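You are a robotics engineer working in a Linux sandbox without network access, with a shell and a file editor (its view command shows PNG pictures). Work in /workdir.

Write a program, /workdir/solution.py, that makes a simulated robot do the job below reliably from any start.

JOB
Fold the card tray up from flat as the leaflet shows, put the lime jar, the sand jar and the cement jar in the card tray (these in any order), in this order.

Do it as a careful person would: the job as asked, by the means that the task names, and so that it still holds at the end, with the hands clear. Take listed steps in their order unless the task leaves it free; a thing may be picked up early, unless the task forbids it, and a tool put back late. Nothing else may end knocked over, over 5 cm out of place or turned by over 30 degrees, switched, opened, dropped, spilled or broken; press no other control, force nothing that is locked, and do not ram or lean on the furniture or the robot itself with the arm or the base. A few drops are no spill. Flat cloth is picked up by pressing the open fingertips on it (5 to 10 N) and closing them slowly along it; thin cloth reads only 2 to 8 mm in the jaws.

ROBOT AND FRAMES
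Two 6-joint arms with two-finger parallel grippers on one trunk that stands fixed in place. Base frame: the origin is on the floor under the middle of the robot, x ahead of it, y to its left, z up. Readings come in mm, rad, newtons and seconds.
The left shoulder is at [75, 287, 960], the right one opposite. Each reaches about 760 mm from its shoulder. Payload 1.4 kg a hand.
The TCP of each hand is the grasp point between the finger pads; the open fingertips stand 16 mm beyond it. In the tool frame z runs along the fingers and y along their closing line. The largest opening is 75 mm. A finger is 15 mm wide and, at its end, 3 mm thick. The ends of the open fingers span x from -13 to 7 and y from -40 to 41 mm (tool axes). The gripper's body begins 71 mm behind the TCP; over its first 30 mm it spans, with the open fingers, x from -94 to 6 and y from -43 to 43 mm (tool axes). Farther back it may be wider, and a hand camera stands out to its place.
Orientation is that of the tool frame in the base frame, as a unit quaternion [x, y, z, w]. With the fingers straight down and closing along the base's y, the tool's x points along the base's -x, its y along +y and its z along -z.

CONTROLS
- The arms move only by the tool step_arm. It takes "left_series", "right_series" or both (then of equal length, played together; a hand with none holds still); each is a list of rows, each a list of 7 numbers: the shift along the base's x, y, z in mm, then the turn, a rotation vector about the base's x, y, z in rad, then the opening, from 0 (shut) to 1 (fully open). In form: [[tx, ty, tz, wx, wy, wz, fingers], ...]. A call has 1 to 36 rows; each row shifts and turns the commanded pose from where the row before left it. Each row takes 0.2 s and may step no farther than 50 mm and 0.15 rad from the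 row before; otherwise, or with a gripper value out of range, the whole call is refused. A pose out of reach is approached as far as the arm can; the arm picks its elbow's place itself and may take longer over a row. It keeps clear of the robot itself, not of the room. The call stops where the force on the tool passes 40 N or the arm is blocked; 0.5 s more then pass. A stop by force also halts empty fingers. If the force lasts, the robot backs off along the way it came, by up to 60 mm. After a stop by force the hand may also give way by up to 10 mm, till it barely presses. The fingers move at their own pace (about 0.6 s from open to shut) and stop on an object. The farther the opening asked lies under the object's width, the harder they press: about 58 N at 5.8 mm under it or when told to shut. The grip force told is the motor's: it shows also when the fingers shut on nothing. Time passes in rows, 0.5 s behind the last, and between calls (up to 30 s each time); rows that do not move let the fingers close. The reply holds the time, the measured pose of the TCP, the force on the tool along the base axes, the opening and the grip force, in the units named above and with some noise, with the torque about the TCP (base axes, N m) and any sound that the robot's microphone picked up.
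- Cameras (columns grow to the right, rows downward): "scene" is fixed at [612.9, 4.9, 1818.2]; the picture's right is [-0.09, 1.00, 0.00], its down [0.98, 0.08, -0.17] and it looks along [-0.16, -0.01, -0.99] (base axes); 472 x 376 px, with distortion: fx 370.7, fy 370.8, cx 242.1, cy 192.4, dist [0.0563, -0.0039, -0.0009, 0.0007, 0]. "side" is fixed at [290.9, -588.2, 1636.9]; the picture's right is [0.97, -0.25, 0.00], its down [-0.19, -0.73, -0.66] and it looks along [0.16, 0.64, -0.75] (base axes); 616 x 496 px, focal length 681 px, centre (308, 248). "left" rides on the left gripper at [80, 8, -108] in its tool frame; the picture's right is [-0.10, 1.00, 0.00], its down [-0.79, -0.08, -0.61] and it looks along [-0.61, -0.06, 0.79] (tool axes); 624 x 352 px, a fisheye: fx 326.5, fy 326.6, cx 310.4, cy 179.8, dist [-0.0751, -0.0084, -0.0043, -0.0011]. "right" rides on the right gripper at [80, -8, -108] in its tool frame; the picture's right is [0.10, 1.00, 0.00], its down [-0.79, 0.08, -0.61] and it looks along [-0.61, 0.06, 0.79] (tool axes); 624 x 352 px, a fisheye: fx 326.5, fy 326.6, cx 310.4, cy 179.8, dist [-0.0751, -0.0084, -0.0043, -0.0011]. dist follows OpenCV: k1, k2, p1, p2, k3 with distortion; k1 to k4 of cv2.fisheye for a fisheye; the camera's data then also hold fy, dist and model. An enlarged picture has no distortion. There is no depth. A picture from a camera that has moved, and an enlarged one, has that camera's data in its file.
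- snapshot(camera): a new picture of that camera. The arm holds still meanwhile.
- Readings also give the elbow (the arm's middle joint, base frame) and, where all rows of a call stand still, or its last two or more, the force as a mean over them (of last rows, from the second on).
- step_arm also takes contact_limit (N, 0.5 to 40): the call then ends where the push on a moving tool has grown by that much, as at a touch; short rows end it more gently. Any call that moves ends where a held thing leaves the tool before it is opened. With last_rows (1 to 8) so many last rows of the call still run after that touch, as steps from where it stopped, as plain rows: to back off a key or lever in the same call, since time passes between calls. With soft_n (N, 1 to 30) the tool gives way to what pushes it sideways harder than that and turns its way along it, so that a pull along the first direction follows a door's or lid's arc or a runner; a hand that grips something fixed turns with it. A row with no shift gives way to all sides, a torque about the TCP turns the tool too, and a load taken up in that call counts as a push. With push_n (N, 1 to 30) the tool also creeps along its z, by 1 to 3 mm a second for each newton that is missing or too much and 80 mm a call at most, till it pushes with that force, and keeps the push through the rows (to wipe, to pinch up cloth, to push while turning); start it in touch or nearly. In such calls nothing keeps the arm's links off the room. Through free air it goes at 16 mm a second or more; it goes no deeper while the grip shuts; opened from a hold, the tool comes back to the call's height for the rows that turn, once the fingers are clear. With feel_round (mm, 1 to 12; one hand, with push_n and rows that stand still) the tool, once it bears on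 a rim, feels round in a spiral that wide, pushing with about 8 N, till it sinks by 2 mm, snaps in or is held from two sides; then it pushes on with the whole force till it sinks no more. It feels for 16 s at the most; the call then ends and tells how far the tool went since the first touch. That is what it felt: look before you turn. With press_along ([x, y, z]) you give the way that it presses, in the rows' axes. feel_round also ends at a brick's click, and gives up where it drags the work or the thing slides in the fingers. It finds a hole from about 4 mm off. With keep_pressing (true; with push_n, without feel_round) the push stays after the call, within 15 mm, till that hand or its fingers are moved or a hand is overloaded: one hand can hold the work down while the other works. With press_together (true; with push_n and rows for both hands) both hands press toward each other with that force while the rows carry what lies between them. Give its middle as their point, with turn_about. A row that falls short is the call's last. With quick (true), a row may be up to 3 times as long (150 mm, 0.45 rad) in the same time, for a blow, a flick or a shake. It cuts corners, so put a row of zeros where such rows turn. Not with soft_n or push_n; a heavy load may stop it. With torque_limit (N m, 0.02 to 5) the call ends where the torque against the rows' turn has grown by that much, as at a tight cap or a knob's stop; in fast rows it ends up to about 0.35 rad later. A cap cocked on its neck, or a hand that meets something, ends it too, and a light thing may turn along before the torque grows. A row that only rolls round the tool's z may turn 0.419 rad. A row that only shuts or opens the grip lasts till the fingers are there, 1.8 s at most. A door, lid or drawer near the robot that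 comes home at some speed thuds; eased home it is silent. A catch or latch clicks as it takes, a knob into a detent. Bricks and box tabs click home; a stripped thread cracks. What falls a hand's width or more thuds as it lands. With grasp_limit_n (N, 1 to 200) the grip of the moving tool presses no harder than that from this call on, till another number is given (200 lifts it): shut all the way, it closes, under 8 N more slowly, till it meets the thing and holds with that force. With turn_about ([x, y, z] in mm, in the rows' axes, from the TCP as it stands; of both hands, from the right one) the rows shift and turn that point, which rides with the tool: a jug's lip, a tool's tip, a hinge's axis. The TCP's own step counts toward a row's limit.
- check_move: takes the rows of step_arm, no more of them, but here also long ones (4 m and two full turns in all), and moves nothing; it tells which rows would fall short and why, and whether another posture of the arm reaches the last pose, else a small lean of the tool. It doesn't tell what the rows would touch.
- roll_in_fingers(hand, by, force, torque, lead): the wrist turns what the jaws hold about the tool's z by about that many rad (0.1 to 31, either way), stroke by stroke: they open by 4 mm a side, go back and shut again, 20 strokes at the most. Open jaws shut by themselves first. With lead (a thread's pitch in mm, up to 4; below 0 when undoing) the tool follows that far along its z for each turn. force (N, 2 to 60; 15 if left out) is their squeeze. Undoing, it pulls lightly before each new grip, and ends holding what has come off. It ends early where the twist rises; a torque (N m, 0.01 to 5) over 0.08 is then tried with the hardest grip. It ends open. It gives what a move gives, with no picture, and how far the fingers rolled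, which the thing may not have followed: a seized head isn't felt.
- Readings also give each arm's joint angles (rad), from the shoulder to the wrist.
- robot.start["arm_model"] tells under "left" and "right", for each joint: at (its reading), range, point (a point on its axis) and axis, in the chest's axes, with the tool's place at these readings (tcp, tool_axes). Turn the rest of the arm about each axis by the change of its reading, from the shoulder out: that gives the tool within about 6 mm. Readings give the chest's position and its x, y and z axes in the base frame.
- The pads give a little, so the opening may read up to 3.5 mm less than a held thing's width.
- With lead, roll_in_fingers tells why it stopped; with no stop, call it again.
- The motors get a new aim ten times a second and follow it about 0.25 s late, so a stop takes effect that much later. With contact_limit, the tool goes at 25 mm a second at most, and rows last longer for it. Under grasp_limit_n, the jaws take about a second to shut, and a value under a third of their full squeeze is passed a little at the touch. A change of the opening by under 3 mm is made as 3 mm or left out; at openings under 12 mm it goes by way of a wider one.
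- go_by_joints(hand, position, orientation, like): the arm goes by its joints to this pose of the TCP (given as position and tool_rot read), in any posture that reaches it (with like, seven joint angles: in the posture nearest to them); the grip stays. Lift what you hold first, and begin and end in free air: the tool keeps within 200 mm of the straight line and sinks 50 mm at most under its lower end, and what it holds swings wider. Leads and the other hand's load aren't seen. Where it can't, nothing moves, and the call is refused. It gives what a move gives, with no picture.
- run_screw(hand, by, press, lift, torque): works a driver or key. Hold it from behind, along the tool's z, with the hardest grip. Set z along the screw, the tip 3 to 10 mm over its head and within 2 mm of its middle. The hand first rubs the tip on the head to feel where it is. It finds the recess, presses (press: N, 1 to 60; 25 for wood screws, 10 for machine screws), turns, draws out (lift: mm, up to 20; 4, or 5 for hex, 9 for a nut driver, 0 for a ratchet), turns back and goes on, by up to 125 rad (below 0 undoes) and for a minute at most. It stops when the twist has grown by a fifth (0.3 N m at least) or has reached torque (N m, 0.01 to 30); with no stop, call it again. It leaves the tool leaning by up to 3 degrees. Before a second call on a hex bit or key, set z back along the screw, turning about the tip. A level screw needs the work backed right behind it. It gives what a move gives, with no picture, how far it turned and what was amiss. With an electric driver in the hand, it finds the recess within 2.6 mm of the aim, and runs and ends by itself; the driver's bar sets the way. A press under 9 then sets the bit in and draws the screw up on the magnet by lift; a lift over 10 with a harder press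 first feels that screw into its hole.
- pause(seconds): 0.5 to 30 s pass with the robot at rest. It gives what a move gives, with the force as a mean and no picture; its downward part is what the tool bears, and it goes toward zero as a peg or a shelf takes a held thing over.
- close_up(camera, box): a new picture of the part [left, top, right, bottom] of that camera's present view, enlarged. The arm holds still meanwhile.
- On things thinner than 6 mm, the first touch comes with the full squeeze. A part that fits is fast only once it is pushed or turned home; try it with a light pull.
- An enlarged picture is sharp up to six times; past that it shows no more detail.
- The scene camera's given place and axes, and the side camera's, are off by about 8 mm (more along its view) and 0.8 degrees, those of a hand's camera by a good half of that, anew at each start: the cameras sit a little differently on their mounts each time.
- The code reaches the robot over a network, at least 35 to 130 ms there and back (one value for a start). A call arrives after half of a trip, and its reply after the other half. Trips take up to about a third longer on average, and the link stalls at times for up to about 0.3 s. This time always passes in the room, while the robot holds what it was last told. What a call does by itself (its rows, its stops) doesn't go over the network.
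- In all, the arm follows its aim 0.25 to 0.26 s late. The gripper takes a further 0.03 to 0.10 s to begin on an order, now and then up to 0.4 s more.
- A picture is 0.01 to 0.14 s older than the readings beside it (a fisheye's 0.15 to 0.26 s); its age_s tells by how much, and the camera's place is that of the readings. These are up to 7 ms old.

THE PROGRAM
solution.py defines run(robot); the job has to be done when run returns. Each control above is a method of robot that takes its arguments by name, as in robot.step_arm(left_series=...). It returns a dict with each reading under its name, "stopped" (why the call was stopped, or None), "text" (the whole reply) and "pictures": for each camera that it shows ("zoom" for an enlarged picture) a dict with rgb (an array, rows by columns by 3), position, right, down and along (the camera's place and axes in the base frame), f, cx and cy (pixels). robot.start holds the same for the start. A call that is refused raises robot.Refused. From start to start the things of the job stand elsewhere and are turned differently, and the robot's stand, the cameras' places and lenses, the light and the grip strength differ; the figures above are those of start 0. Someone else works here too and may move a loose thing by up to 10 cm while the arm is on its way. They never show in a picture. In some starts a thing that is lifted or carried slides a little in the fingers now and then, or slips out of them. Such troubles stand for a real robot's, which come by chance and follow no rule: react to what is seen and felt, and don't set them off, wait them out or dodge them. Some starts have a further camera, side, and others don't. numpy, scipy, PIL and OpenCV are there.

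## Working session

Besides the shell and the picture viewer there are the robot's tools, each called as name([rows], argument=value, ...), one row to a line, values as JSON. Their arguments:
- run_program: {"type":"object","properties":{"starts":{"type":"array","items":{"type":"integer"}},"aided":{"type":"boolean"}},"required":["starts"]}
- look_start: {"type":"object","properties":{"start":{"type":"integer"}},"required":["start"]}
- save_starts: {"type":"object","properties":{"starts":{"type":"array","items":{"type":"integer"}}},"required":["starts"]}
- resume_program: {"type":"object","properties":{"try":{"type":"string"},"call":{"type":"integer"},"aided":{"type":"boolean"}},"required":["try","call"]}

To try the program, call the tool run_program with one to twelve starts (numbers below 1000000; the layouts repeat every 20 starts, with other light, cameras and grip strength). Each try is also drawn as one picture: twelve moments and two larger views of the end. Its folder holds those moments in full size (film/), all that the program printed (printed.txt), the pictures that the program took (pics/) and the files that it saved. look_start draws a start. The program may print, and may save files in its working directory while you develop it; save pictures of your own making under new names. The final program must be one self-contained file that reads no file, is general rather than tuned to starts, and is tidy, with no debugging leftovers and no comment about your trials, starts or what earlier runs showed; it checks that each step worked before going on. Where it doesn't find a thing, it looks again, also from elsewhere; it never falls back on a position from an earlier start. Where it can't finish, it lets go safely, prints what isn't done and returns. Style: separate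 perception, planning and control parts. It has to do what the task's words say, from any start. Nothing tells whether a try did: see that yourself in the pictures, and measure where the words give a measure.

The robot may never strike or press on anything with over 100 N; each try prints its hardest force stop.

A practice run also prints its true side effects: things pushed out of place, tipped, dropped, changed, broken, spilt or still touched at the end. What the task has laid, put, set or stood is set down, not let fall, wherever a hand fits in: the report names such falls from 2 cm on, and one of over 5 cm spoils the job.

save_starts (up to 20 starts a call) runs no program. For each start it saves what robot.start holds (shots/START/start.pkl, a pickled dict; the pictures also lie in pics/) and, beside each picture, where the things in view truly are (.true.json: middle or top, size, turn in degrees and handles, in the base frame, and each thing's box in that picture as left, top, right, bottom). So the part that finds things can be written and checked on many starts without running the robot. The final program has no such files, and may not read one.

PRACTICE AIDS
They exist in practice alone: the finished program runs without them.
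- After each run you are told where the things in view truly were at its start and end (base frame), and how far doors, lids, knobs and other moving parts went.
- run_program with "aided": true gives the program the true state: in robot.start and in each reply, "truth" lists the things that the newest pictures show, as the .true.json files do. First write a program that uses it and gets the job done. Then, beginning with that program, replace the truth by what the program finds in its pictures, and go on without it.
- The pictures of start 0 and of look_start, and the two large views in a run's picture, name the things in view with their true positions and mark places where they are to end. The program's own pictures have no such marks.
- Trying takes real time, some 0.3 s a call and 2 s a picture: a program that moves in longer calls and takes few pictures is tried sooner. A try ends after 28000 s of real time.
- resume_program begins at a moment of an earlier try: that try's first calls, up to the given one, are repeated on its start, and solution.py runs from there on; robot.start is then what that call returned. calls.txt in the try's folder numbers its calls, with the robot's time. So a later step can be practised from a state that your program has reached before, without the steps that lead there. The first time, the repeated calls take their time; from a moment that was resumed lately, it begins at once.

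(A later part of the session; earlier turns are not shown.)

View /workdir/pics/m.png

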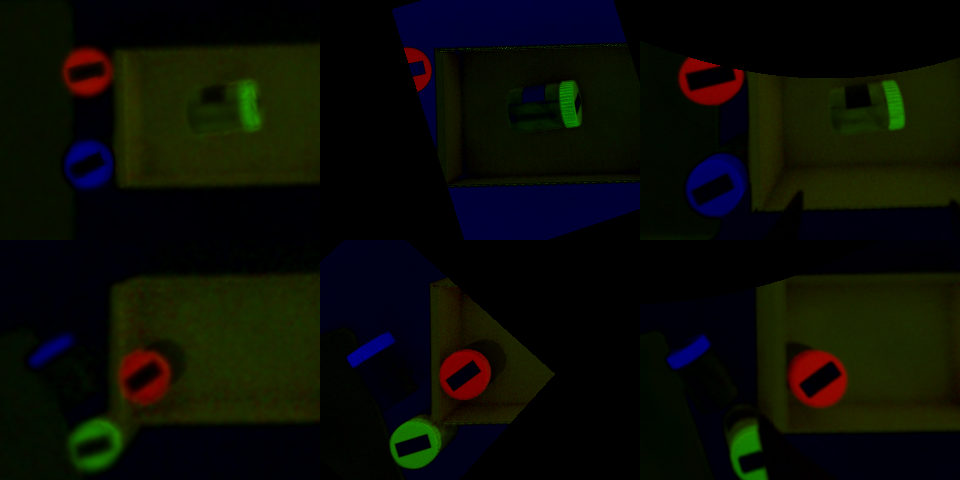

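```bash
cd /workdir && wc src/*.py && cat src/mk.sh && cat src/a_base.py src/b_see.py
```

```text
  256  1225 10210 src/a_base.py
  187  1033  9070 src/b_see.py
  139   882  7121 src/c_see2.py
  319  2080 14800 src/d_plan.py
  194   866  8494 src/e_ctl.py
  475  2172 21969 src/f_job.py
  112   494  7236 src/z_hooks.py
 1682  8752 78900 total
#!/bin/bash
# mk.sh final | mk.sh CHEAT STOP_AT TRIES
cd /workdir/src
if [ "$1" = final ]; then cat [a-f]_*.py > ../solution.py
else (cat [a-f]_*.py; echo "CHEAT=${1:-0}; STOP_AT=${2:-99}; TRIES=dict(tries=${3:-4})"; cat z_hooks.py) > ../solution.py; fi
python3 -m py_compile ../solution.py; python3 -m pyflakes ../solution.py 2>/dev/null | head
"""Fold a roll-end card tray up from its flat blank and stand three jars in it.

Lengths are in mm, forces in N, moments in N m and angles in degrees (joint angles in rad).
The tray's frame lies on the table under the middle of its floor: u runs across the tray, away
from the robot, and v along it, to the robot's left. su = +1 names the back wall and -1 the front
wall; sv = +1 names the left end and -1 the right end.
"""
import re
from dataclasses import dataclass, field, replace
from itertools import product

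import cv2
import numpy as np
from scipy.optimize import least_squares
from scipy.spatial.transform import Rotation


class Trouble(Exception):
    """A step did not go as planned."""


# ======================================================================================
# Geometry
# ======================================================================================

TABLE = 740.0
U, V, Z = np.eye(3)
DOWN = np.diag([-1.0, 1.0, -1.0])
norm = np.linalg.norm


def sind(angle):
    return np.sin(np.radians(angle))


def cosd(angle):
    return np.cos(np.radians(angle))


def rotation(vector):
    return cv2.Rodrigues(np.array(vector, float))[0]


def rotation_vector(matrix):
    return Rotation.from_matrix(matrix).as_rotvec()


def turn(axis, angle):
    return rotation(axis * np.radians(angle))


def squared_up(matrix):
    left, _, right = np.linalg.svd(np.array(matrix, float))
    return left @ right


class Frame:
    """A rigid placement; calling it takes points from its own axes to the outer ones."""

    def __init__(self, pos=(0, 0, 0), rot=np.eye(3)):
        self.pos, self.rot = np.array(pos, float), rot

    def __call__(self, points):
        return np.asarray(points, float) @ self.rot.T + self.pos

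    def __matmul__(self, other):
        return Frame(self(other.pos), self.rot @ other.rot)

    def inverse(self):
        return Frame(-self.pos @ self.rot, self.rot.T)

    def nudged(self, change):
        """Shifted by change[:3] and turned about its origin by change[3:] degrees."""
        return Frame(self.pos + change[:3], rotation(np.radians(change[3:])) @ self.rot)

    @staticmethod
    def hinged(point, rot):
        return Frame(point - rot @ point, rot)

    @staticmethod
    def on_table(x, y, yaw=0.0):
        return Frame((x, y, TABLE), turn(Z, yaw))


# ======================================================================================
# Models of the tray and of the arms
# ======================================================================================

CARD = 3.0
WALL_HINGE, WALL_HEIGHT = 66.5, 58.0
EAR_HINGE, END_WALL = 105.0, 106.5
FLAP_END = 231.6
JAR_RADIUS, JAR_HEIGHT, LID_HEIGHT, DISH_FLOOR = 22.5, 66.0, 12.0, 4.0


def cut_panels():
    """Name -> (parent, hinge point, hinge axis, corners on the flat blank), parents first."""
    def strip(near, near_half, far, far_half):
        return np.array([(near_half, near), (far_half, far), (-far_half, far), (-near_half, near)])

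    panels = {'floor': (None, None, None, strip(-108.5, WALL_HINGE, 108.5, WALL_HINGE))}
    for su in (1, -1):
        panels['wall', su] = ('floor', (su * WALL_HINGE, 0), -su * V,
                              strip(WALL_HINGE, 105.9, 124.4, 105.9)[:, ::-1] * (su, 1))
    ear = np.array([(70, EAR_HINGE), (122.4, EAR_HINGE), (120, 143), (107, 167.4), (70, 167.4)])
    for sv in (1, -1):
        for su in (1, -1):
            panels['ear', su, sv] = (('wall', su), (0, sv * EAR_HINGE), sv * U, ear * (su, sv))
        parent = 'floor'
        for part, shape in (('outer', (108.5, 68, 166.5, 68)), ('top', (166.5, 64, 173, 64)),
                            ('inner', (173, 63.8, 229, 60.8))):
            panels[part, sv] = (parent, (0, sv * shape[0]), sv * U, strip(*shape) * (1, sv))
            parent = (part, sv)
    return panels


def rim_points(panels, spacing=5.0):
    """Points round every panel, with their directions along the rim and their panels' numbers."""
    points, tangents, owners = [], [], []
    for number, (_, _, _, corners) in enumerate(panels.values()):
        for a, b in zip(corners, np.roll(corners, -1, 0)):
            count = max(1, round(norm(b - a) / spacing))
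            points += [(*(a + (b - a) * (k + 0.5) / count), CARD / 2) for k in range(count)]
            tangents += [(*(b - a) / norm(b - a), 0)] * count
            owners += [number] * count
    return np.array(points), np.array(tangents), np.array(owners)


PANELS = cut_panels()
RIM, RIM_TANGENT, RIM_OWNER = rim_points(PANELS)


FLAT, RAISED, CURLED, SUNK, HOME = (0, 0, 0), (45, 18, 1), (50, 48, 60), (15, 45, 58), (90, 81, 99)


def flap_folds(sv, state):
    """The three creases of an end flap that is in one of the states above."""
    return {(part, sv): angle for part, angle in zip(('outer', 'top', 'inner'), state)}


def ear_folds(sv, angle):
    return {('ear', su, sv): angle for su in (1, -1)}


@dataclass(frozen=True)
class Tray:
    """Where the tray lies, how far each of its creases is folded, and which ends have clicked shut."""
    x: float
    y: float
    yaw: float = 0.0
    folds: dict = field(default_factory=dict)
    closed: tuple = ()

    @property
    def frame(self):
        return Frame.on_table(self.x, self.y, self.yaw)

    @property
    def loose_creases(self):
        return [name for name in self.folds if name[0] == 'wall' or name[-1] not in self.closed]

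    def distance_to(self, other):
        return np.hypot(self.x - other.x, self.y - other.y)

    def fold(self, *name):
        return self.folds.get(name, 0.0)

    def folded(self, changes):
        return replace(self, folds={**self.folds, **changes})

    def with_end_closed(self, sv):
        return replace(self.folded({**flap_folds(sv, HOME), **ear_folds(sv, 90)}), closed=(*self.closed, sv))

    def panel_frames(self):
        frames = {'floor': self.frame}
        for name, (parent, point, axis, _) in PANELS.items():
            if parent:
                crease = Frame.hinged(np.array([*point, CARD / 2]), turn(axis, self.fold(*name)))
                frames[name] = frames[parent] @ crease
        return list(frames.values())

    def place(self, points, owners):
        """Points of the flat blank, carried to where their panels now are."""
        frames = self.panel_frames()
        rot, pos = np.array([f.rot for f in frames]), np.array([f.pos for f in frames])
        return np.einsum('nij,...nj->...ni', rot[owners], points) + pos[owners]


class ArmModel:
    """An arm's kinematics, with its joints' give and the errors that calibration finds."""
    JOINTS = [0, 1, 3, 4, 5, 6]
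    LINK_MASS = np.array([0, 1.4, 0.98, 0.47, 0.4, 0.75])
    STIFFNESS = np.array([80, 80, 80, 10, 10, 10.0])
    FLEX = np.radians([0.13, 0.06, 0.14, 0.35, 0.42, 0.3])
    STICKING = np.radians([0.15, 0.38, 0.33, 0.22, 0.26, 0.23])
    # Errors, six each: joint zeros, camera mount, sag per N m, shoulder mount, backlash.
    USUAL_ERRORS = np.array([[0] * 6, [0] * 6, [0, 0, 0.3, 0.5, 0.3, 0.1], [0] * 6, [0] * 6])
    ERROR_SPREAD = np.array([[2] * 6, [5, 5, 5, 0.4, 0.4, 0.4], [0.01, 0.05, 0.1, 0.2, 0.3, 0.1],
                             [15, 15, 10, 1, 1, 1], [0.15] * 6])

    def __init__(self, start, hand):
        model = start['arm_model'][hand]
        chest = Frame(start['chest position'], np.array(start['chest axes'], float).T)
        self.zero = np.array(model['at'])[self.JOINTS]
        self.low, self.high = np.array(model['range'], float)[self.JOINTS].T
        self.low[2] = max(self.low[2], np.radians(22))  # short of the stretched elbow
        self.points = chest(np.array(model['point'])[self.JOINTS])
        axes = np.array(model['axis'])[self.JOINTS] @ chest.rot.T
        self.axes = axes / norm(axes, axis=1, keepdims=True)
        self.tool = chest @ Frame(model['tcp'], squared_up(np.transpose(model['tool_axes'])))
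        tool = Frame(start[hand + '_position'],
                     Rotation.from_quat(start[hand + '_tool_rot']).as_matrix())
        self.mount = tool.inverse() @ camera_frame(start['pictures'][hand])
        self.errors = self.USUAL_ERRORS.copy()

    def chain(self, q):
        """The tool's frame as the robot reads it, and each joint's place and axis."""
        link, points, axes = Frame(), [], []
        for point, axis, angle in zip(self.points, self.axes, q - self.zero):
            points.append(link(point))
            axes.append(link.rot @ axis)
            link = link @ Frame.hinged(point, rotation(axis * angle))
        return link @ self.tool, np.array(points), np.array(axes)

    def weight_torques(self, q):
        tool, points, axes = self.chain(q)
        centres = np.r_[points[1:2], (points[1:5] + points[2:6]) / 2, [tool((-40, 0, -100))]]
        levers = [self.LINK_MASS[i:] @ (centres[i:] - points[i]) for i in range(6)]
        return -9.81e-3 * np.cross(axes, levers)[:, 2]

    def true_tool(self, q, errors=None, torques=None, heading=0):
        zeros, _, sag, shoulder, backlash = self.errors if errors is None else errors
        torques = self.weight_torques(q) if torques is None else torques
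        tool = self.chain(q + np.radians(zeros + sag * torques + backlash * heading))[0]
        origin = Frame(self.points[0])
        return origin.nudged(shoulder) @ origin.inverse() @ tool

    def true_mount(self, errors=None):
        return self.mount.nudged((self.errors if errors is None else errors)[1])

    def solve(self, target, q):
        """Joint angles near q that truly bring the tool nearest to target, and by how much they miss."""
        for _ in range(40):
            now = self.true_tool(q)
            miss = np.r_[target.pos - now.pos, 200 * rotation_vector(target.rot @ now.rot.T)]
            if norm(miss) < 0.03:
                break
            tool, points, axes = self.chain(q)
            jacobian = np.r_[np.cross(axes, tool.pos - points).T, 200 * axes.T]
            pull = jacobian.T @ miss
            jacobian[:, np.where(pull > 0, q >= self.high, q <= self.low)] = 0
            step = np.linalg.solve(jacobian.T @ jacobian + 25 * np.eye(6), jacobian.T @ miss)
            q = np.clip(q + step / max(1, np.abs(step).max() / 0.4), self.low, self.high)
        return q, norm(miss)


# ======================================================================================
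# Perception
# ======================================================================================

def camera_frame(picture):
    axes = np.transpose([picture['right'], picture['down'], picture['along']])
    return Frame(picture['position'], squared_up(axes))


class View:
    """A picture, its lens, and the frame from which it was truly taken."""
    DARK, CARD_WARMTH = 0.55, 0.124

    def __init__(self, picture, frame=None):
        self.frame = frame or camera_frame(picture)
        self.model, self.dist = picture.get('model'), picture.get('dist')
        self.focal = np.array([picture['f'], picture.get('fy', picture['f'])])
        self.centre = np.array([picture['cx'], picture['cy']])
        self.rgb = np.asarray(picture['rgb'], np.float32)
        smooth = cv2.GaussianBlur(self.rgb, (0, 0), 0.8)
        self.grey = smooth.mean(-1)
        self.warmth = (smooth[..., 0] - smooth[..., 2]) / (smooth.sum(-1) + 30)
        # Card is +1, the table -1, and the robot's dark parts, which may hide either, are 0.
        lit = self.grey > self.DARK * np.percentile(self.grey, 85)
        table = np.percentile(self.warmth[self.grey >= np.percentile(self.grey, 75)], 25)
        cardness = np.clip((self.warmth - table - self.CARD_WARMTH / 2) / 0.04, -1, 1)
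        self.cardness = np.where(lit | (cardness > 0), cardness, 0).astype(np.float32)

    def through_lens(self, local):
        x, y, depth = np.moveaxis(local, -1, 0)
        if self.model == 'fisheye':
            radius = np.hypot(x, y) + 1e-9
            angle = np.arctan2(radius, depth)
            bend = np.polyval([*self.dist[::-1], 1], np.minimum(angle, 1.25) ** 2)
            x, y = x * angle * bend / radius, y * angle * bend / radius
        else:
            x, y = x / depth, y / depth
            if self.model == 'radial':
                k1, k2, p1, p2, k3 = self.dist
                r2 = x * x + y * y
                bend = np.polyval([k3, k2, k1, 1], r2)
                x, y = (x * bend + 2 * p1 * x * y + p2 * (r2 + 2 * x * x),
                        y * bend + p1 * (r2 + 2 * y * y) + 2 * p2 * x * y)
        return np.stack([x, y], -1) * self.focal + self.centre

    def pixels(self, points, frame=None):
        return self.through_lens((frame or self.frame).inverse()(points))

    @staticmethod
    def read(image, pixels, outside=np.nan):
        flat = pixels.reshape(-1, pixels.shape[-2], 2).astype(np.float32)
        values = cv2.remap(image, flat, None, cv2.INTER_LINEAR, borderValue=(outside,) * 3)
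        return values.reshape(pixels.shape[:-1] + image.shape[2:])


def rim_faces():
    return RIM + np.array([-CARD / 2 * Z, CARD / 2 * Z])[:, None]


def silhouette(view, tray):
    """The mask of what the tray covers in this view."""
    mask = np.zeros(view.grey.shape, np.uint8)
    for face in view.pixels(tray.place(rim_faces(), RIM_OWNER)):
        for number in range(len(PANELS)):
            corners = np.round(face[RIM_OWNER == number] * 16).astype(np.int32)
            cv2.fillPoly(mask, [corners], 1, shift=4)
    return cv2.morphologyEx(mask, cv2.MORPH_CLOSE, np.ones((7, 7), np.uint8))


def contour(view, tray):
    """The rim points that stand out against the background: points on the blank, their panels,
    their pixels and the outward normals in the picture."""
    faces = rim_faces()
    pixels = view.pixels(tray.place(faces, RIM_OWNER))
    along = view.pixels(tray.place(faces[0] + RIM_TANGENT, RIM_OWNER)) - pixels[0]
    normals = along[:, ::-1] * (1, -1) / (norm(along, axis=1, keepdims=True) + 1e-9)
    mask = silhouette(view, tray).astype(np.float32)
    found = []
    for outward in (normals, -normals):
        face = (((pixels[1] - pixels[0]) * outward).sum(1) > 0).astype(int)
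        index = np.arange(len(RIM))
        spots = pixels[face, index]
        beyond = view.read(mask, spots + np.array([2.0, 6.0])[:, None, None] * outward, 0)
        free = np.flatnonzero(beyond.max(0) < 0.5)
        found.append((faces[face, index][free], RIM_OWNER[free], spots[free], outward[free]))
    return [np.concatenate(part) for part in zip(*found)]


def search_place(view, tray, span, swing):
    """The tray's best place within span mm and swing degrees, on a coarse and then a fine grid."""
    for step, yaw_step in ((16.0, 6.0), (4.0, 1.5))[span < 16:]:
        points, owners, _, normals = contour(view, tray)
        points, normals = tray.place(points, owners)[::2], normals[::2]
        slopes = [((view.pixels(points + axis) - view.pixels(points)) * normals).sum(1)
                  for axis in (U, V)]
        outward = np.transpose([*slopes, np.zeros(len(points))])
        outward *= step / (norm(outward, axis=1, keepdims=True) + 1e-9)
        inside, outside = tray.frame.inverse()([points - outward, points + outward])
        shifts = np.arange(-round(span / step), round(span / step) + 1) * step
        grid = np.array(list(product(shifts, shifts, [0])))
        choices = []
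        for change in np.arange(-round(swing / yaw_step), round(swing / yaw_step) + 1) * yaw_step:
            frame = replace(tray, yaw=tray.yaw + change).frame
            card, ground = (view.read(view.cardness, view.pixels(frame(side) + grid[:, None]), 0)
                            for side in (inside, outside))
            scores = (card - ground).sum(1) - 0.01 * (norm(grid, axis=1) + abs(change))
            choices.append((scores.max(), *grid[scores.argmax(), :2], change))
        _, dx, dy, change = max(choices)
        tray = replace(tray, x=tray.x + dx, y=tray.y + dy, yaw=tray.yaw + change)
        span, swing = step, yaw_step
    return tray


def search_fold(view, tray, name, angles):
    """The tray with this crease at whichever of the angles covers the card in the picture best."""
    expected = tray.fold(*name)

    def score(angle):
        covered = view.cardness[silhouette(view, tray.folded({name: angle})) > 0].sum()
        return covered - 1.5 * abs(angle - expected)

    return tray.folded({name: float(max(angles, key=score))})


@dataclass
class Edges:
    """Rim points of the blank, each with the edge in the picture that it belongs to."""
    points: np.ndarray
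    owners: np.ndarray
    pixels: np.ndarray
    normals: np.ndarray
    looked_for: int

    def misfit(self, view, tray, frame=None):
        placed = view.pixels(tray.place(self.points, self.owners), frame)
        return ((placed - self.pixels) * self.normals).sum(1)

    def only(self, keep):
        return Edges(self.points[keep], self.owners[keep], self.pixels[keep], self.normals[keep],
                     self.looked_for)


def match_edges(view, tray, reach):
    """Looks across the tray's contour, up to reach pixels, for the step from card to table."""
    points, owners, spots, normals = contour(view, tray)
    offsets = np.arange(-reach - 2, reach + 2.1, 0.5)
    lines = spots[:, None] + offsets[None, :, None] * normals[:, None]
    warmth, grey = view.read(view.warmth, lines), view.read(view.grey, lines)
    drops = np.nan_to_num(warmth[:, :-8] - warmth[:, 8:])
    drops[~(grey[:, 8:] > 0.75 * grey[:, :-8])] = 0
    rows = np.arange(len(points))[:, None]
    window = np.clip(drops.argmax(1)[:, None] + np.arange(-1, 10), 0, len(offsets) - 1)
    weights = np.maximum(0, -np.diff(np.nan_to_num(warmth[rows, window]))) ** 2 + 1e-12
    offset = (weights * (offsets[window[:, :-1]] + 0.25)).sum(1) / weights.sum(1)
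    in_sight = np.abs(view.read(view.cardness, lines[:, [0, -1]], 0)).min(1) > 0.3
    edges = Edges(points, owners, spots + offset[:, None] * normals, normals, int(in_sight.sum()))
    return edges.only(drops.max(1) > 0.045)


def fit_edges(view, tray, place_spread, camera_spread, fold_spread=None, reaches=(10, 5, 3, 3)):
    """Adjusts the tray's place, the camera's frame and the named creases to the edges in the
    picture, each within about its spread. Gives the tray and the edges that agree with it."""
    names = list(fold_spread or {})
    spread = np.r_[place_spread, camera_spread, [fold_spread[name] for name in names]]
    first_tray, first_frame = tray, view.frame

    def adjusted(scaled):
        change = scaled * spread
        folds = {name: first_tray.fold(*name) + step for name, step in zip(names, change[9:])}
        x, y, yaw = change[:3] + (first_tray.x, first_tray.y, first_tray.yaw)
        return replace(first_tray.folded(folds), x=x, y=y, yaw=yaw), first_frame.nudged(change[3:9])

    scaled = np.zeros(len(spread))
    for reach in reaches:
        edges = match_edges(view, tray, reach)
        scale = max(0.6, reach / 5)

        def residuals(values):
            misfit = edges.misfit(view, *adjusted(values))
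            softened = np.sign(misfit) * scale * np.sqrt(np.log1p((misfit / scale) ** 2))
            return np.r_[softened, values]

        scaled = least_squares(residuals, scaled, method='lm', xtol=1e-3, ftol=1e-3).x
        tray, view.frame = adjusted(scaled)
    return tray, edges.only(np.abs(edges.misfit(view, tray)) < 1.5)
```

```bash
cd /workdir && cat src/c_see2.py src/d_plan.py
```

```text
def find_tray(view, guesses, span, creases):
    """The tray, as the best of these guesses fits within span mm of its place, or None. creases
    names those that may have changed, each with the angles to try."""
    frame, fits = view.frame, []
    for guess in guesses:
        view.frame = frame
        tray = search_place(view, guess, span, swing=span / 8)
        for name, angles in creases.items():
            tray = search_fold(view, tray, name, angles)
        fold_spread = {name: 4.0 for name in [*tray.loose_creases, *creases]}
        tray, edges = fit_edges(view, tray, (10, 10, 3), (0, 0, 1.5, 0.2, 0.2, 0), fold_spread)
        enough = 0.6 if tray.distance_to(guess) > 10 else 0.45
        if len(edges.points) >= max(25, enough * edges.looked_for):
            fits.append((2 * len(edges.points) - edges.looked_for, tray))
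    return max(fits, key=lambda fit: fit[0])[1] if fits else None


def find_fingertips(views, model):
    """The open fingertips in the hand's camera: their places on the tool and their pixels.
    They are the only dark thing there that stays put in all the views."""
    steady = np.median([view.rgb.max(-1) for view in views], 0).astype(np.float32)
    tips, zoom = np.array([[6, -39.3, 15.5], [6, 39.3, 15.5]]), 8
    pixels = []
    for expected in views[0].pixels(tips, model.mount):
        left, top = expected.astype(int) - 40
        patch = cv2.resize(steady[top:top + 90, left:left + 80], None, fx=zoom, fy=zoom,
                           interpolation=cv2.INTER_CUBIC)
        dark = (patch < np.percentile(patch, (8, 65)).mean()).astype(np.uint8)
        _, labels, stats, _ = cv2.connectedComponentsWithStats(dark)
        rows, columns = np.nonzero(labels == 1 + stats[1:, cv2.CC_STAT_AREA].argmax())
        middle = columns[rows < rows.min() + 2.5 * zoom].mean() + 0.5
        pixels.append((left + middle / zoom - 0.5, top + rows.min() / zoom - 0.5))
    plausible = norm(np.array(pixels) - views[0].pixels(tips, model.mount), axis=1) < 25
    return tips[plausible], np.array(pixels)[plausible]


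@dataclass
class Sighting:
    """The flat blank's edges as a hand's camera saw them at these joint angles."""
    view: View
    edges: Edges
    q: np.ndarray
    heading: np.ndarray


def fit_arm(model, tray, sightings, fingertips=None):
    """Sets the model's errors so that it explains the sightings; gives the misfit in pixels."""
    torques = [model.weight_torques(seen.q) for seen in sightings]
    points = [tray.place(seen.edges.points, seen.edges.owners) for seen in sightings]

    def errors_of(scaled):
        return model.USUAL_ERRORS + scaled.reshape(5, 6) * model.ERROR_SPREAD

    def misfits(errors):
        mount = model.true_mount(errors)
        for seen, torque, placed in zip(sightings, torques, points):
            frame = model.true_tool(seen.q, errors, torque, seen.heading) @ mount
            yield ((seen.view.pixels(placed, frame) - seen.edges.pixels) * seen.edges.normals).sum(1)

    def residuals(scaled):
        errors = errors_of(scaled)
        parts = [0.4 * misfit for misfit in misfits(errors)] + [scaled]
        if fingertips is not None:
            placed = sightings[0].view.pixels(fingertips[0], model.true_mount(errors))
            parts.append((placed - fingertips[1]).ravel() / 0.15)
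        return np.concatenate(parts)

    start = ((model.errors - model.USUAL_ERRORS) / model.ERROR_SPREAD).ravel()
    model.errors = errors_of(least_squares(residuals, start, method='lm', ftol=1e-4).x)
    return np.array([np.sqrt(np.mean(misfit ** 2)) for misfit in misfits(model.errors)])


def from_above(view, image, xs, ys, height):
    """The image as a map of the level plane at this height over the table; rows run along x."""
    grid = np.stack(np.meshgrid(xs, ys, [TABLE + height], indexing='ij'), -1)[:, :, 0]
    return view.read(image, view.pixels(grid))


LID_TINTS = {'lime': (1, -1, 0), 'sand': (0, 1, -1), 'cement': (-1, 0, 1)}
LID_RIMS = np.array([(JAR_RADIUS * cosd(angle), JAR_RADIUS * sind(angle), JAR_HEIGHT - depth)
                     for depth in (0, LID_HEIGHT) for angle in range(0, 360, 6)])


def fit_lid(view, tint, foot):
    """Fits an upright jar's foot to its lid's outline; gives it and the share of that which fits."""
    first = foot
    for reach in (0.45, 0.25, 0.15):
        pixels = view.pixels(foot + LID_RIMS)
        hull = cv2.convexHull(pixels.astype(np.float32), returnPoints=False)[:, 0]
        rim, spots, size = LID_RIMS[hull], pixels[hull], np.ptp(pixels, axis=0).max() / 2
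        normals = (np.roll(spots, -1, 0) - np.roll(spots, 1, 0))[:, ::-1] * (1, -1)
        normals /= norm(normals, axis=1, keepdims=True)
        offsets = np.linspace(-1, 1, 41) * (reach * size + 2)
        values = np.nan_to_num(view.read(tint, spots[:, None] + offsets[:, None] * normals[:, None]))
        drops = np.maximum(0, values[:, :-1] - values[:, 1:])
        near_peak = np.abs(offsets[:-1] - offsets[drops.argmax(1), None]) < 2
        weights = (drops * near_peak) ** 2 + 1e-12
        edge = spots + normals * (weights @ (offsets[:-1] + offsets[1:]) / 2 / weights.sum(1))[:, None]
        clear = (drops * near_peak).sum(1) > 0.1

        def residuals(at):
            misfit = ((view.pixels(at + rim) - edge) * normals).sum(1)
            return np.r_[misfit * clear, (at - first) / (30, 30, 2)]

        fit = least_squares(residuals, foot, loss='soft_l1')
        foot = fit.x
    return foot, np.mean(clear & (np.abs(fit.fun[:-3]) < 1 + size / 40))


def find_jar(view, name, near, span):
    """The foot of the jar with this lid, if it stands upright within span mm of near, or None."""
    tint = np.log(view.rgb + 8) @ np.float32(LID_TINTS[name])
    xs, ys = (np.arange(middle - span, middle + span, 2.0) for middle in near[:2])
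    radius = np.hypot(*np.mgrid[-32:33:2, -32:33:2])
    disc, ring = (12 < radius) & (radius < 21), (26 < radius) & (radius < 32)
    level = DISH_FLOOR + JAR_HEIGHT - LID_HEIGHT / 2
    excess = np.fmax(from_above(view, tint - np.median(tint), xs, ys, level), 0)
    match = cv2.filter2D(excess, -1, disc / disc.sum() - 0.5 * ring / ring.sum())
    row, column = np.unravel_index(match.argmax(), match.shape)
    if match.max() < 0.15:
        return None
    foot, share = fit_lid(view, tint, np.array([xs[row], ys[column], TABLE + DISH_FLOOR]))
    return foot if share > 0.6 and abs(foot[2] - TABLE - DISH_FLOOR) < 15 else None


def find_clutter(view, tray, jars):
    """The points behind the flat blank, apart from the jars' dish, where the table is not bare."""
    xs, ys = np.arange(tray.x, 640, 2.0), np.arange(-150, 560, 2.0)
    grey = np.log(cv2.GaussianBlur(from_above(view, view.grey, xs, ys, 0), (0, 0), 1.2) + 5)
    slope = np.hypot(*np.gradient(grey))
    rows, columns = np.nonzero(slope > 0.015)
    points = np.c_[xs[rows], ys[columns]]
    on_blank = np.abs(tray.frame.inverse()(np.c_[points, np.zeros(len(points))])[:, :2])
    apart = (on_blank > (WALL_HINGE + WALL_HEIGHT + 14, FLAP_END + 14)).any(1)
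    for jar in jars:
        apart &= norm(points - jar[:2], axis=1) > 95
    return points[apart]


# ======================================================================================
# Planning (aims are in the tray's frame unless said otherwise)
# ======================================================================================

NOTHING = np.zeros(3)
FULLY_OPEN = 75.0
HAND_AT = {1: 'left', -1: 'right'}
HAND_CORNERS = np.array([(-94, -65, -71), (-94, 65, -71), (6, -65, -71), (6, 65, -71),
                         (102, 0, -108), (-44, 0, -240)])
TRUNK_FRONT = 165.0
BASE = Frame()
CARRYING = 85.0


@dataclass(frozen=True)
class Aim:
    """Where the fingertips are to be and what they are to bear down with. finger picks the tip
    on the tool's +y or -y side, or 0 for their middle. grip, if given, is the opening to ask
    for while the jaws are expected to stand at width."""
    tip: np.ndarray
    rot: np.ndarray
    width: float = 0.0
    force: np.ndarray = field(default_factory=NOTHING.copy)
    moment: np.ndarray = field(default_factory=NOTHING.copy)
    finger: int = 0
    grip: float = None

    @property
    def offset(self):
        return np.array([-1, self.finger * self.width / 2, 16])

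    @property
    def tool(self):
        return Frame(self.tip - self.rot @ self.offset, self.rot)

    @property
    def holding(self):
        return self.but(grip=0.0)

    def but(self, **changes):
        return replace(self, **changes)

    def shifted(self, shift):
        return self.but(tip=self.tip + shift)

    def for_finger(self, finger):
        return self.shifted(self.rot[:, 1] * (finger - self.finger) * self.width / 2).but(finger=finger)

    def placed(self, frame):
        return self.but(tip=frame(self.tip), rot=frame.rot @ self.rot,
                        force=frame.rot @ self.force, moment=frame.rot @ self.moment)

    def way_to(self, goal, step, turn_step):
        """Evenly spaced aims from this one to goal."""
        here = self.for_finger(goal.finger)
        twist = rotation_vector(goal.rot @ here.rot.T)
        count = int(np.ceil(max(1, norm(goal.tip - here.tip) / step, norm(twist) / turn_step,
                                norm(goal.force - here.force) / 2.5,
                                abs(goal.finger * (goal.width - here.width)) / 8) - 1e-6))
        return [goal.but(rot=rotation(twist * share) @ here.rot,
                         **{name: getattr(here, name) * (1 - share) + getattr(goal, name) * share
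                            for name in ('tip', 'width', 'force', 'moment')})
                for share in np.arange(1, count + 1) / count]


def posture_for(model, aims, frame, q):
    """The joint angles at the last of these aims, or None if the arm can't take one of them."""
    for aim in aims:
        tool = aim.placed(frame).tool
        q, miss = model.solve(tool, q)
        room = np.minimum(q - model.low, model.high - q).min()
        if miss > 1 or room < 0.03 or tool(HAND_CORNERS)[:, 0].min() < TRUNK_FRONT:
            return None
    return q


def park_aim(sv):
    """Out of the scene camera's way, in the base frame."""
    return Aim(np.array([270, 470 if sv > 0 else -420, 985.0]), DOWN, FULLY_OPEN)


def searching_aims(sv):
    """High over this hand's half of the table, in the base frame."""
    return [Aim(np.array([x, sv * y, TABLE + 230]), turn(V, -lean) @ DOWN, FULLY_OPEN)
            for x, y, lean in ((380, 170, 25), (470, 170, 40), (300, 60, 15))]


def across(sv, tilt, lean=0.0):
    """Jaws that close across the tray, for the hand at end sv: tilted out over that end, with
    its camera outside, and leaning toward the robot."""
    return turn(V, -lean) @ turn(U, -sv * tilt) @ turn(Z, -sv * 90) @ DOWN


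def calibration_aims(model, sv, tray, q, count=12):
    """Varied postures from which this hand's camera sees the flat blank."""
    choices = []
    for roll, lean, tilt, distance, v in product((-80, -40, 0, 40, 80), (-25, -5, 15), (-5, 15, 35),
                                                 (220, 310), (-20 * sv, 90 * sv)):
        rot = turn(U, -sv * tilt) @ turn(V, lean) @ turn(Z, roll) @ DOWN
        tip = v * V - rot @ (np.array([-0.42, 0, 0.9]) * distance + model.mount.pos - 16 * Z)
        aim = Aim(tip, rot, FULLY_OPEN)
        extent = np.r_[[tip], aim.tool(HAND_CORNERS)]
        looks_down = (rot @ model.mount.rot)[2, 2] < -0.5
        if looks_down and extent[:, 2].min() > 100 and extent[:, 0].max() < 170:
            posture = posture_for(model, [aim], tray.frame, q)
            if posture is not None:
                choices.append((aim, posture))
    if len(choices) < 6:
        raise Trouble('the blank is out of sight of the hand')
    picked = [min(choices, key=lambda choice: norm(choice[1] - q))]
    for _ in range(min(count, len(choices)) - 1):
        picked.append(max(choices, key=lambda choice: min(norm(choice[1] - p) for _, p in picked)))
    tour = []
    while picked:
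        aim, q = picked.pop(int(np.argmin([norm(posture - q) for _, posture in picked])))
        tour.append(aim)
    return tour


@dataclass
class Bench:
    """What bounds the tray's place on the table."""
    nearest_x: float
    clutter: np.ndarray
    jars: dict

    def spot(self, x, y, jar_gap, overhang=0.0):
        """The free place nearest to (x, y), with the tray's middle jar_gap left of the jars."""
        x = max(x, self.nearest_x - overhang)
        y = max([y] + [jar[1] + jar_gap for jar in self.jars.values() if abs(jar[0] - x) < 160])
        in_line = np.sort(self.clutter[np.abs(self.clutter[:, 1] - y) < FLAP_END, 0])
        if len(in_line) > 30:
            x = min(x, in_line[30] - WALL_HINGE - 22)
        return x, y


def look_aim(sv, u=0.0):
    """A hand over its own end of the tray, with the whole tray before its camera."""
    return Aim(np.array([u, sv * 190, 135.0]), across(sv, 10), FULLY_OPEN)


WATCH_AIM = Aim(np.array([-20, 310, 160.0]), across(1, 22), FULLY_OPEN)


class Pry:
    """Lifting a long wall off the table: one fingertip pins its crease, the other one closes
    on its edge, and the hand tilts inward about the first."""
    OPEN, LANDING, CREASE = 70.0, 59.0, 67.0

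    def __init__(self, su, angle=0.0, dip=4.0):
        """dip is the outward tilt that brings the outer fingertip down on the table."""
        self.su, self.angle, self.dip = su, angle, dip
        self.press = np.interp(angle, (5, 30), (19, 14)) - 2 * (su < 0)
        self.span = WALL_HEIGHT * cosd(angle) + CARD / 2 * sind(angle) - 3

    def aim(self, u, tilt=None, width=OPEN, press=0.0, drag=0.0, height=0.0):
        rot = turn(V, self.su * (self.dip if tilt is None else -tilt)) @ across(1, 0)
        return Aim(np.array([self.su * u, 0, CARD + height]), rot, width,
                   np.array([-self.su * drag, 0, -press]), finger=-int(np.sign(rot[0, 1] * self.su)))

    def hover(self, height):
        return self.aim(self.LANDING, height=height)

    def overview(self):
        return self.aim(self.LANDING, 8, height=110)

    def extremes(self):
        return [self.overview(), self.hover(45), self.clamp()[-1], wall_grip(self.su, 110).shifted(self.su * 12 * U)]

    def land(self):
        return [self.hover(4)] + [self.aim(self.LANDING, press=press) for press in (2, self.press)]

    def clamp(self):
        width = self.span - (2.5 if self.angle < 5 else 5)
        return [self.aim(self.LANDING + creep, width=w, press=self.press)
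                for w, creep in zip(np.linspace(self.OPEN, width, 6)[1:], (0, 1, 3, 5, 8))]

    def lift(self):
        """A flat wall would slip out of jaws that follow it, so they only squeeze a raised one."""
        top, grip = (30, None) if self.angle < 5 else (38, 0.0)
        return [self.aim(self.CREASE, tilt, self.clamp()[-1].width,
                         np.interp(tilt, (20, 30, 40), (22, 15, 11)),
                         np.interp(tilt, (20, 40), (2, 0))).but(grip=grip)
                for tilt in np.r_[-self.dip, 2:top:5, top]]

    def let_go(self):
        return [self.lift()[-1].but(width=self.OPEN, force=-5 * Z, grip=None),
                self.aim(self.CREASE, -3, press=3)]

    def gather(self, start, press):
        """From about 30 degrees on, shutting the jaws is enough to stand the wall up."""
        return [self.aim(self.LANDING + 3, width=width, press=np.interp(width, (50, 62), (press, self.press)))
                for width in np.linspace(max(start - 4, 18), 18, 1 + int(abs(start - 20) / 4))]


def wall_grip(su, height, tilt=0.0, press=0.0, moment=0.0, v=0.0, rot=across(1, 0)):
    """Shut jaws on a long wall at this height up it, folding it inward by tilt from upright.
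    They press down enough that the moment doesn't tip the tray."""
    fold = turn(V, -su * tilt)
    tip = np.array([su * WALL_HINGE, v, CARD / 2]) + fold @ (height * Z)
    return Aim(tip, fold @ rot, 0.0, -(press + moment / (2e-3 * WALL_HINGE)) * Z, -su * moment * V)


def overfold_aims(su, height, top):
    """Card keeps only about two thirds of a fold, so a wall is folded far past upright."""
    return [wall_grip(su, height, tilt, 3, moment)
            for tilt, moment in ((0, 0.3), (top / 2, 0.65), (top - 18, 0.9), (top, 0.9))]


def hold_aim(sv, tilt=0.0, press=14.0):
    """The hand that holds the front wall, at its far part, while end sv is made up."""
    return wall_grip(-1, 7.5, tilt, press, v=-sv * 80, rot=across(-sv, 15))


def ear_aims(su, sv, wall_angle, top=156):
    """Shut fingers sweep an ear round its crease, and back out: (above, sweep, retreat)."""
    def aim(angle, height=32.0, push=1.0):
        radius = np.interp(angle, (50, 90), (48, 42))
        flank = np.interp(angle, (70, 110), (9.5, -9.5))
        u = WALL_HINGE + 45 * cosd(wall_angle) - radius * sind(angle) + flank
        v = EAR_HINGE + radius * cosd(angle) + 14
        return Aim(np.array([su * u, sv * v, height]), across(sv, 30, 3), 0.0,
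                   -push * np.array([su * cosd(angle), sv * sind(angle), 0]))

    return ([aim(-35, 110, 0), aim(-35, 70, 0)],
            [aim(-35, push=0)] + [aim(angle) for angle in np.linspace(-15, top, 12)],
            [aim(top - 25, push=0), aim(top - 50, push=0), aim(top - 75, 37, 0), aim(top - 75, 90, 0)])


def along(sv, finger, v, z, tilt, width, inward=0.0, up=0.0, u=-4.0):
    """Jaws that close along the tray at end sv; finger is 1 for the outer tip, -1 for the inner."""
    rot = turn(U, -sv * tilt) @ turn(V, -18) @ DOWN
    return Aim(np.array([u, sv * v, z]), rot, width, np.array([0, -sv * inward, up]), finger=finger * sv)


def scoop_aims(sv):
    """The outer finger goes under the lifted end flap: (above, under)."""
    def aim(v, z, tilt):
        return along(sv, 1, v, z, tilt, FULLY_OPEN, u=-25)

    return [aim(244, 100, 22), aim(244, 28, 22)], [aim(242, 11, 22), aim(215, 11, 28), aim(215, 14, 28)]


def raise_aims(sv):
    """It swings the flap up and creases the wall top, on a wide arc: (arc, retreat)."""
    arc = ((208, 37, 27, 75, 1.0, 0.8, -25), (191, 63, 25, 75, 1.2, 0.7, -20),
           (167, 82, 25, 75, 1.4, 0.5, -15), (140, 90, 25, 75, 1.6, 0, -10),
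           (115, 90, 25, 75, 1.8, 0, -8), (95, 87, 25, 60, 2.2, -1, -8), (78, 80, 25, 50, 2, -3, -8))
    retreat = ((100, 95, 25, 60), (135, 100, 25, 75), (180, 105, 25, 75), (190, 150, 25, 75))
    return [along(sv, 1, *row) for row in arc], [along(sv, 1, *row, u=-8) for row in retreat]


def upright_aims(sv):
    """Shut fingers push the back wall upright from behind: (above, push, retreat)."""
    def aim(u, z, push=0.0):
        return Aim(np.array([u, sv * 92, z]), across(sv, 35, 8), 0.0, -push * U)

    return ([aim(80, 130), aim(100, 78)], [aim(100, 42), aim(75, 42, 1.2)],
            [aim(92, 42), aim(92, 78), aim(80, 130)])


def roll_aims(sv, tray):
    """The inner finger rolls the flap over the ears and down the inside: (above, roll). A flap
    that is curled already would sink under it, so then the outer finger stands it up first."""
    down = [along(sv, -1, *row) for row in ((71, 62, 12, 52, 1, -5), (72, 44, 4, 44, 0, -4),
            (76, 28, 0, 37, -1, -3), (85, 18, 0, 28, -1, -2), (95, 15, 0, 17, 0, -1))]
    if tray.fold('inner', sv) > 35:
        under = ((225, 110, 45, 75), (225, 30, 45, 75), (190, 10, 48, 75), (150, 12, 48, 75, 0.5),
                 (128, 24, 45, 75, 1.5), (116, 34, 36, 72, 2.5))
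        aims = [along(sv, 1, *row) for row in under]
        return aims[:2], aims[2:] + down
    inner = tray.frame.inverse() @ tray.panel_frames()[list(PANELS).index(('inner', sv))]
    _, v, z = inner((0, sv * FLAP_END, 0))
    behind = max(abs(v), 160) + 18
    over = ((behind + 5, 140, 25, 56), (behind, np.clip(z - 8, 72, 92), 25, 56), (150, 90, 25, 56, 1, 0),
            (125, 92, 25, 56, 1.5, 0), (97, 90, 25, 56, 2.2, -1.2), (76, 82, 22, 56, 2.2, -3.5))
    aims = [along(sv, -1, *row) for row in over]
    return aims[:2], aims[2:] + down


def seat_aims(sv, gap):
    """Jaws that only just pinch the doubled end wall slide down it, and draw its tabs into their slots."""
    pinch, down = along(sv, 0, END_WALL, 20, 0, 16.0).but(grip=gap), -11 * Z
    return [pinch] * 4 + [pinch.shifted(down).but(force=-18 * Z)] * 4 + [pinch.shifted(down + 3 * Z)]


def free_slot(taken):
    """The place in the tray for the next jar, the farthest from the right hand first."""
    slots = [(-6, 50), (16, 0), (-6, -50)] + list(product((-22, 28, 3), range(60, -61, -10)))
    for slot in slots:
        if all(norm(at[:2] - slot) > 2 * JAR_RADIUS + 4 for at in taken):
            return np.array([*slot, CARD])
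    raise Trouble('there is no room for the jar')


def jar_aim(foot, roll, tilt, back=0.0):
    """Open jaws round a jar's shoulder, or back mm short of it, in the frame that foot is in."""
    rot = turn(Z, roll) @ turn(V, -tilt) @ DOWN
    return Aim(foot + (JAR_HEIGHT - LID_HEIGHT) * Z + rot[:, 2] * (12 - back), rot, 68.0)


def jar_grasp(model, q, foot, others, tray, slot):
    """The roll and tilt of a grasp that clears the other jars and can reach into the slot."""
    def clears(roll):
        offsets = [turn(Z, -roll) @ (other - foot) for other in others]
        return all(norm(np.maximum(0, (abs(a - 8) - 26, abs(abs(b) - 38) - 7))) > JAR_RADIUS + 4
                   for a, b, _ in offsets)

    outward = (foot - model.points[0]) * (1, 1, 0)
    for spare, tilt, roll in product((20, 0), (15, 0, 28, 38), (45, 90, 0, 68, 22, -25, -50, -80)):
        beyond = foot + spare * outward / norm(outward)
        grasp, put = jar_aim(beyond, roll, tilt), jar_aim(slot, 90, tilt)
        take = [jar_aim(beyond, roll, tilt, 75), grasp, grasp.shifted(CARRYING * Z)]
        if (clears(roll) and posture_for(model, take, BASE, q) is not None
                and posture_for(model, [put.shifted(CARRYING * Z), put], tray.frame, q) is not None):
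            return roll, tilt
    raise Trouble('no grasp reaches this jar')
```

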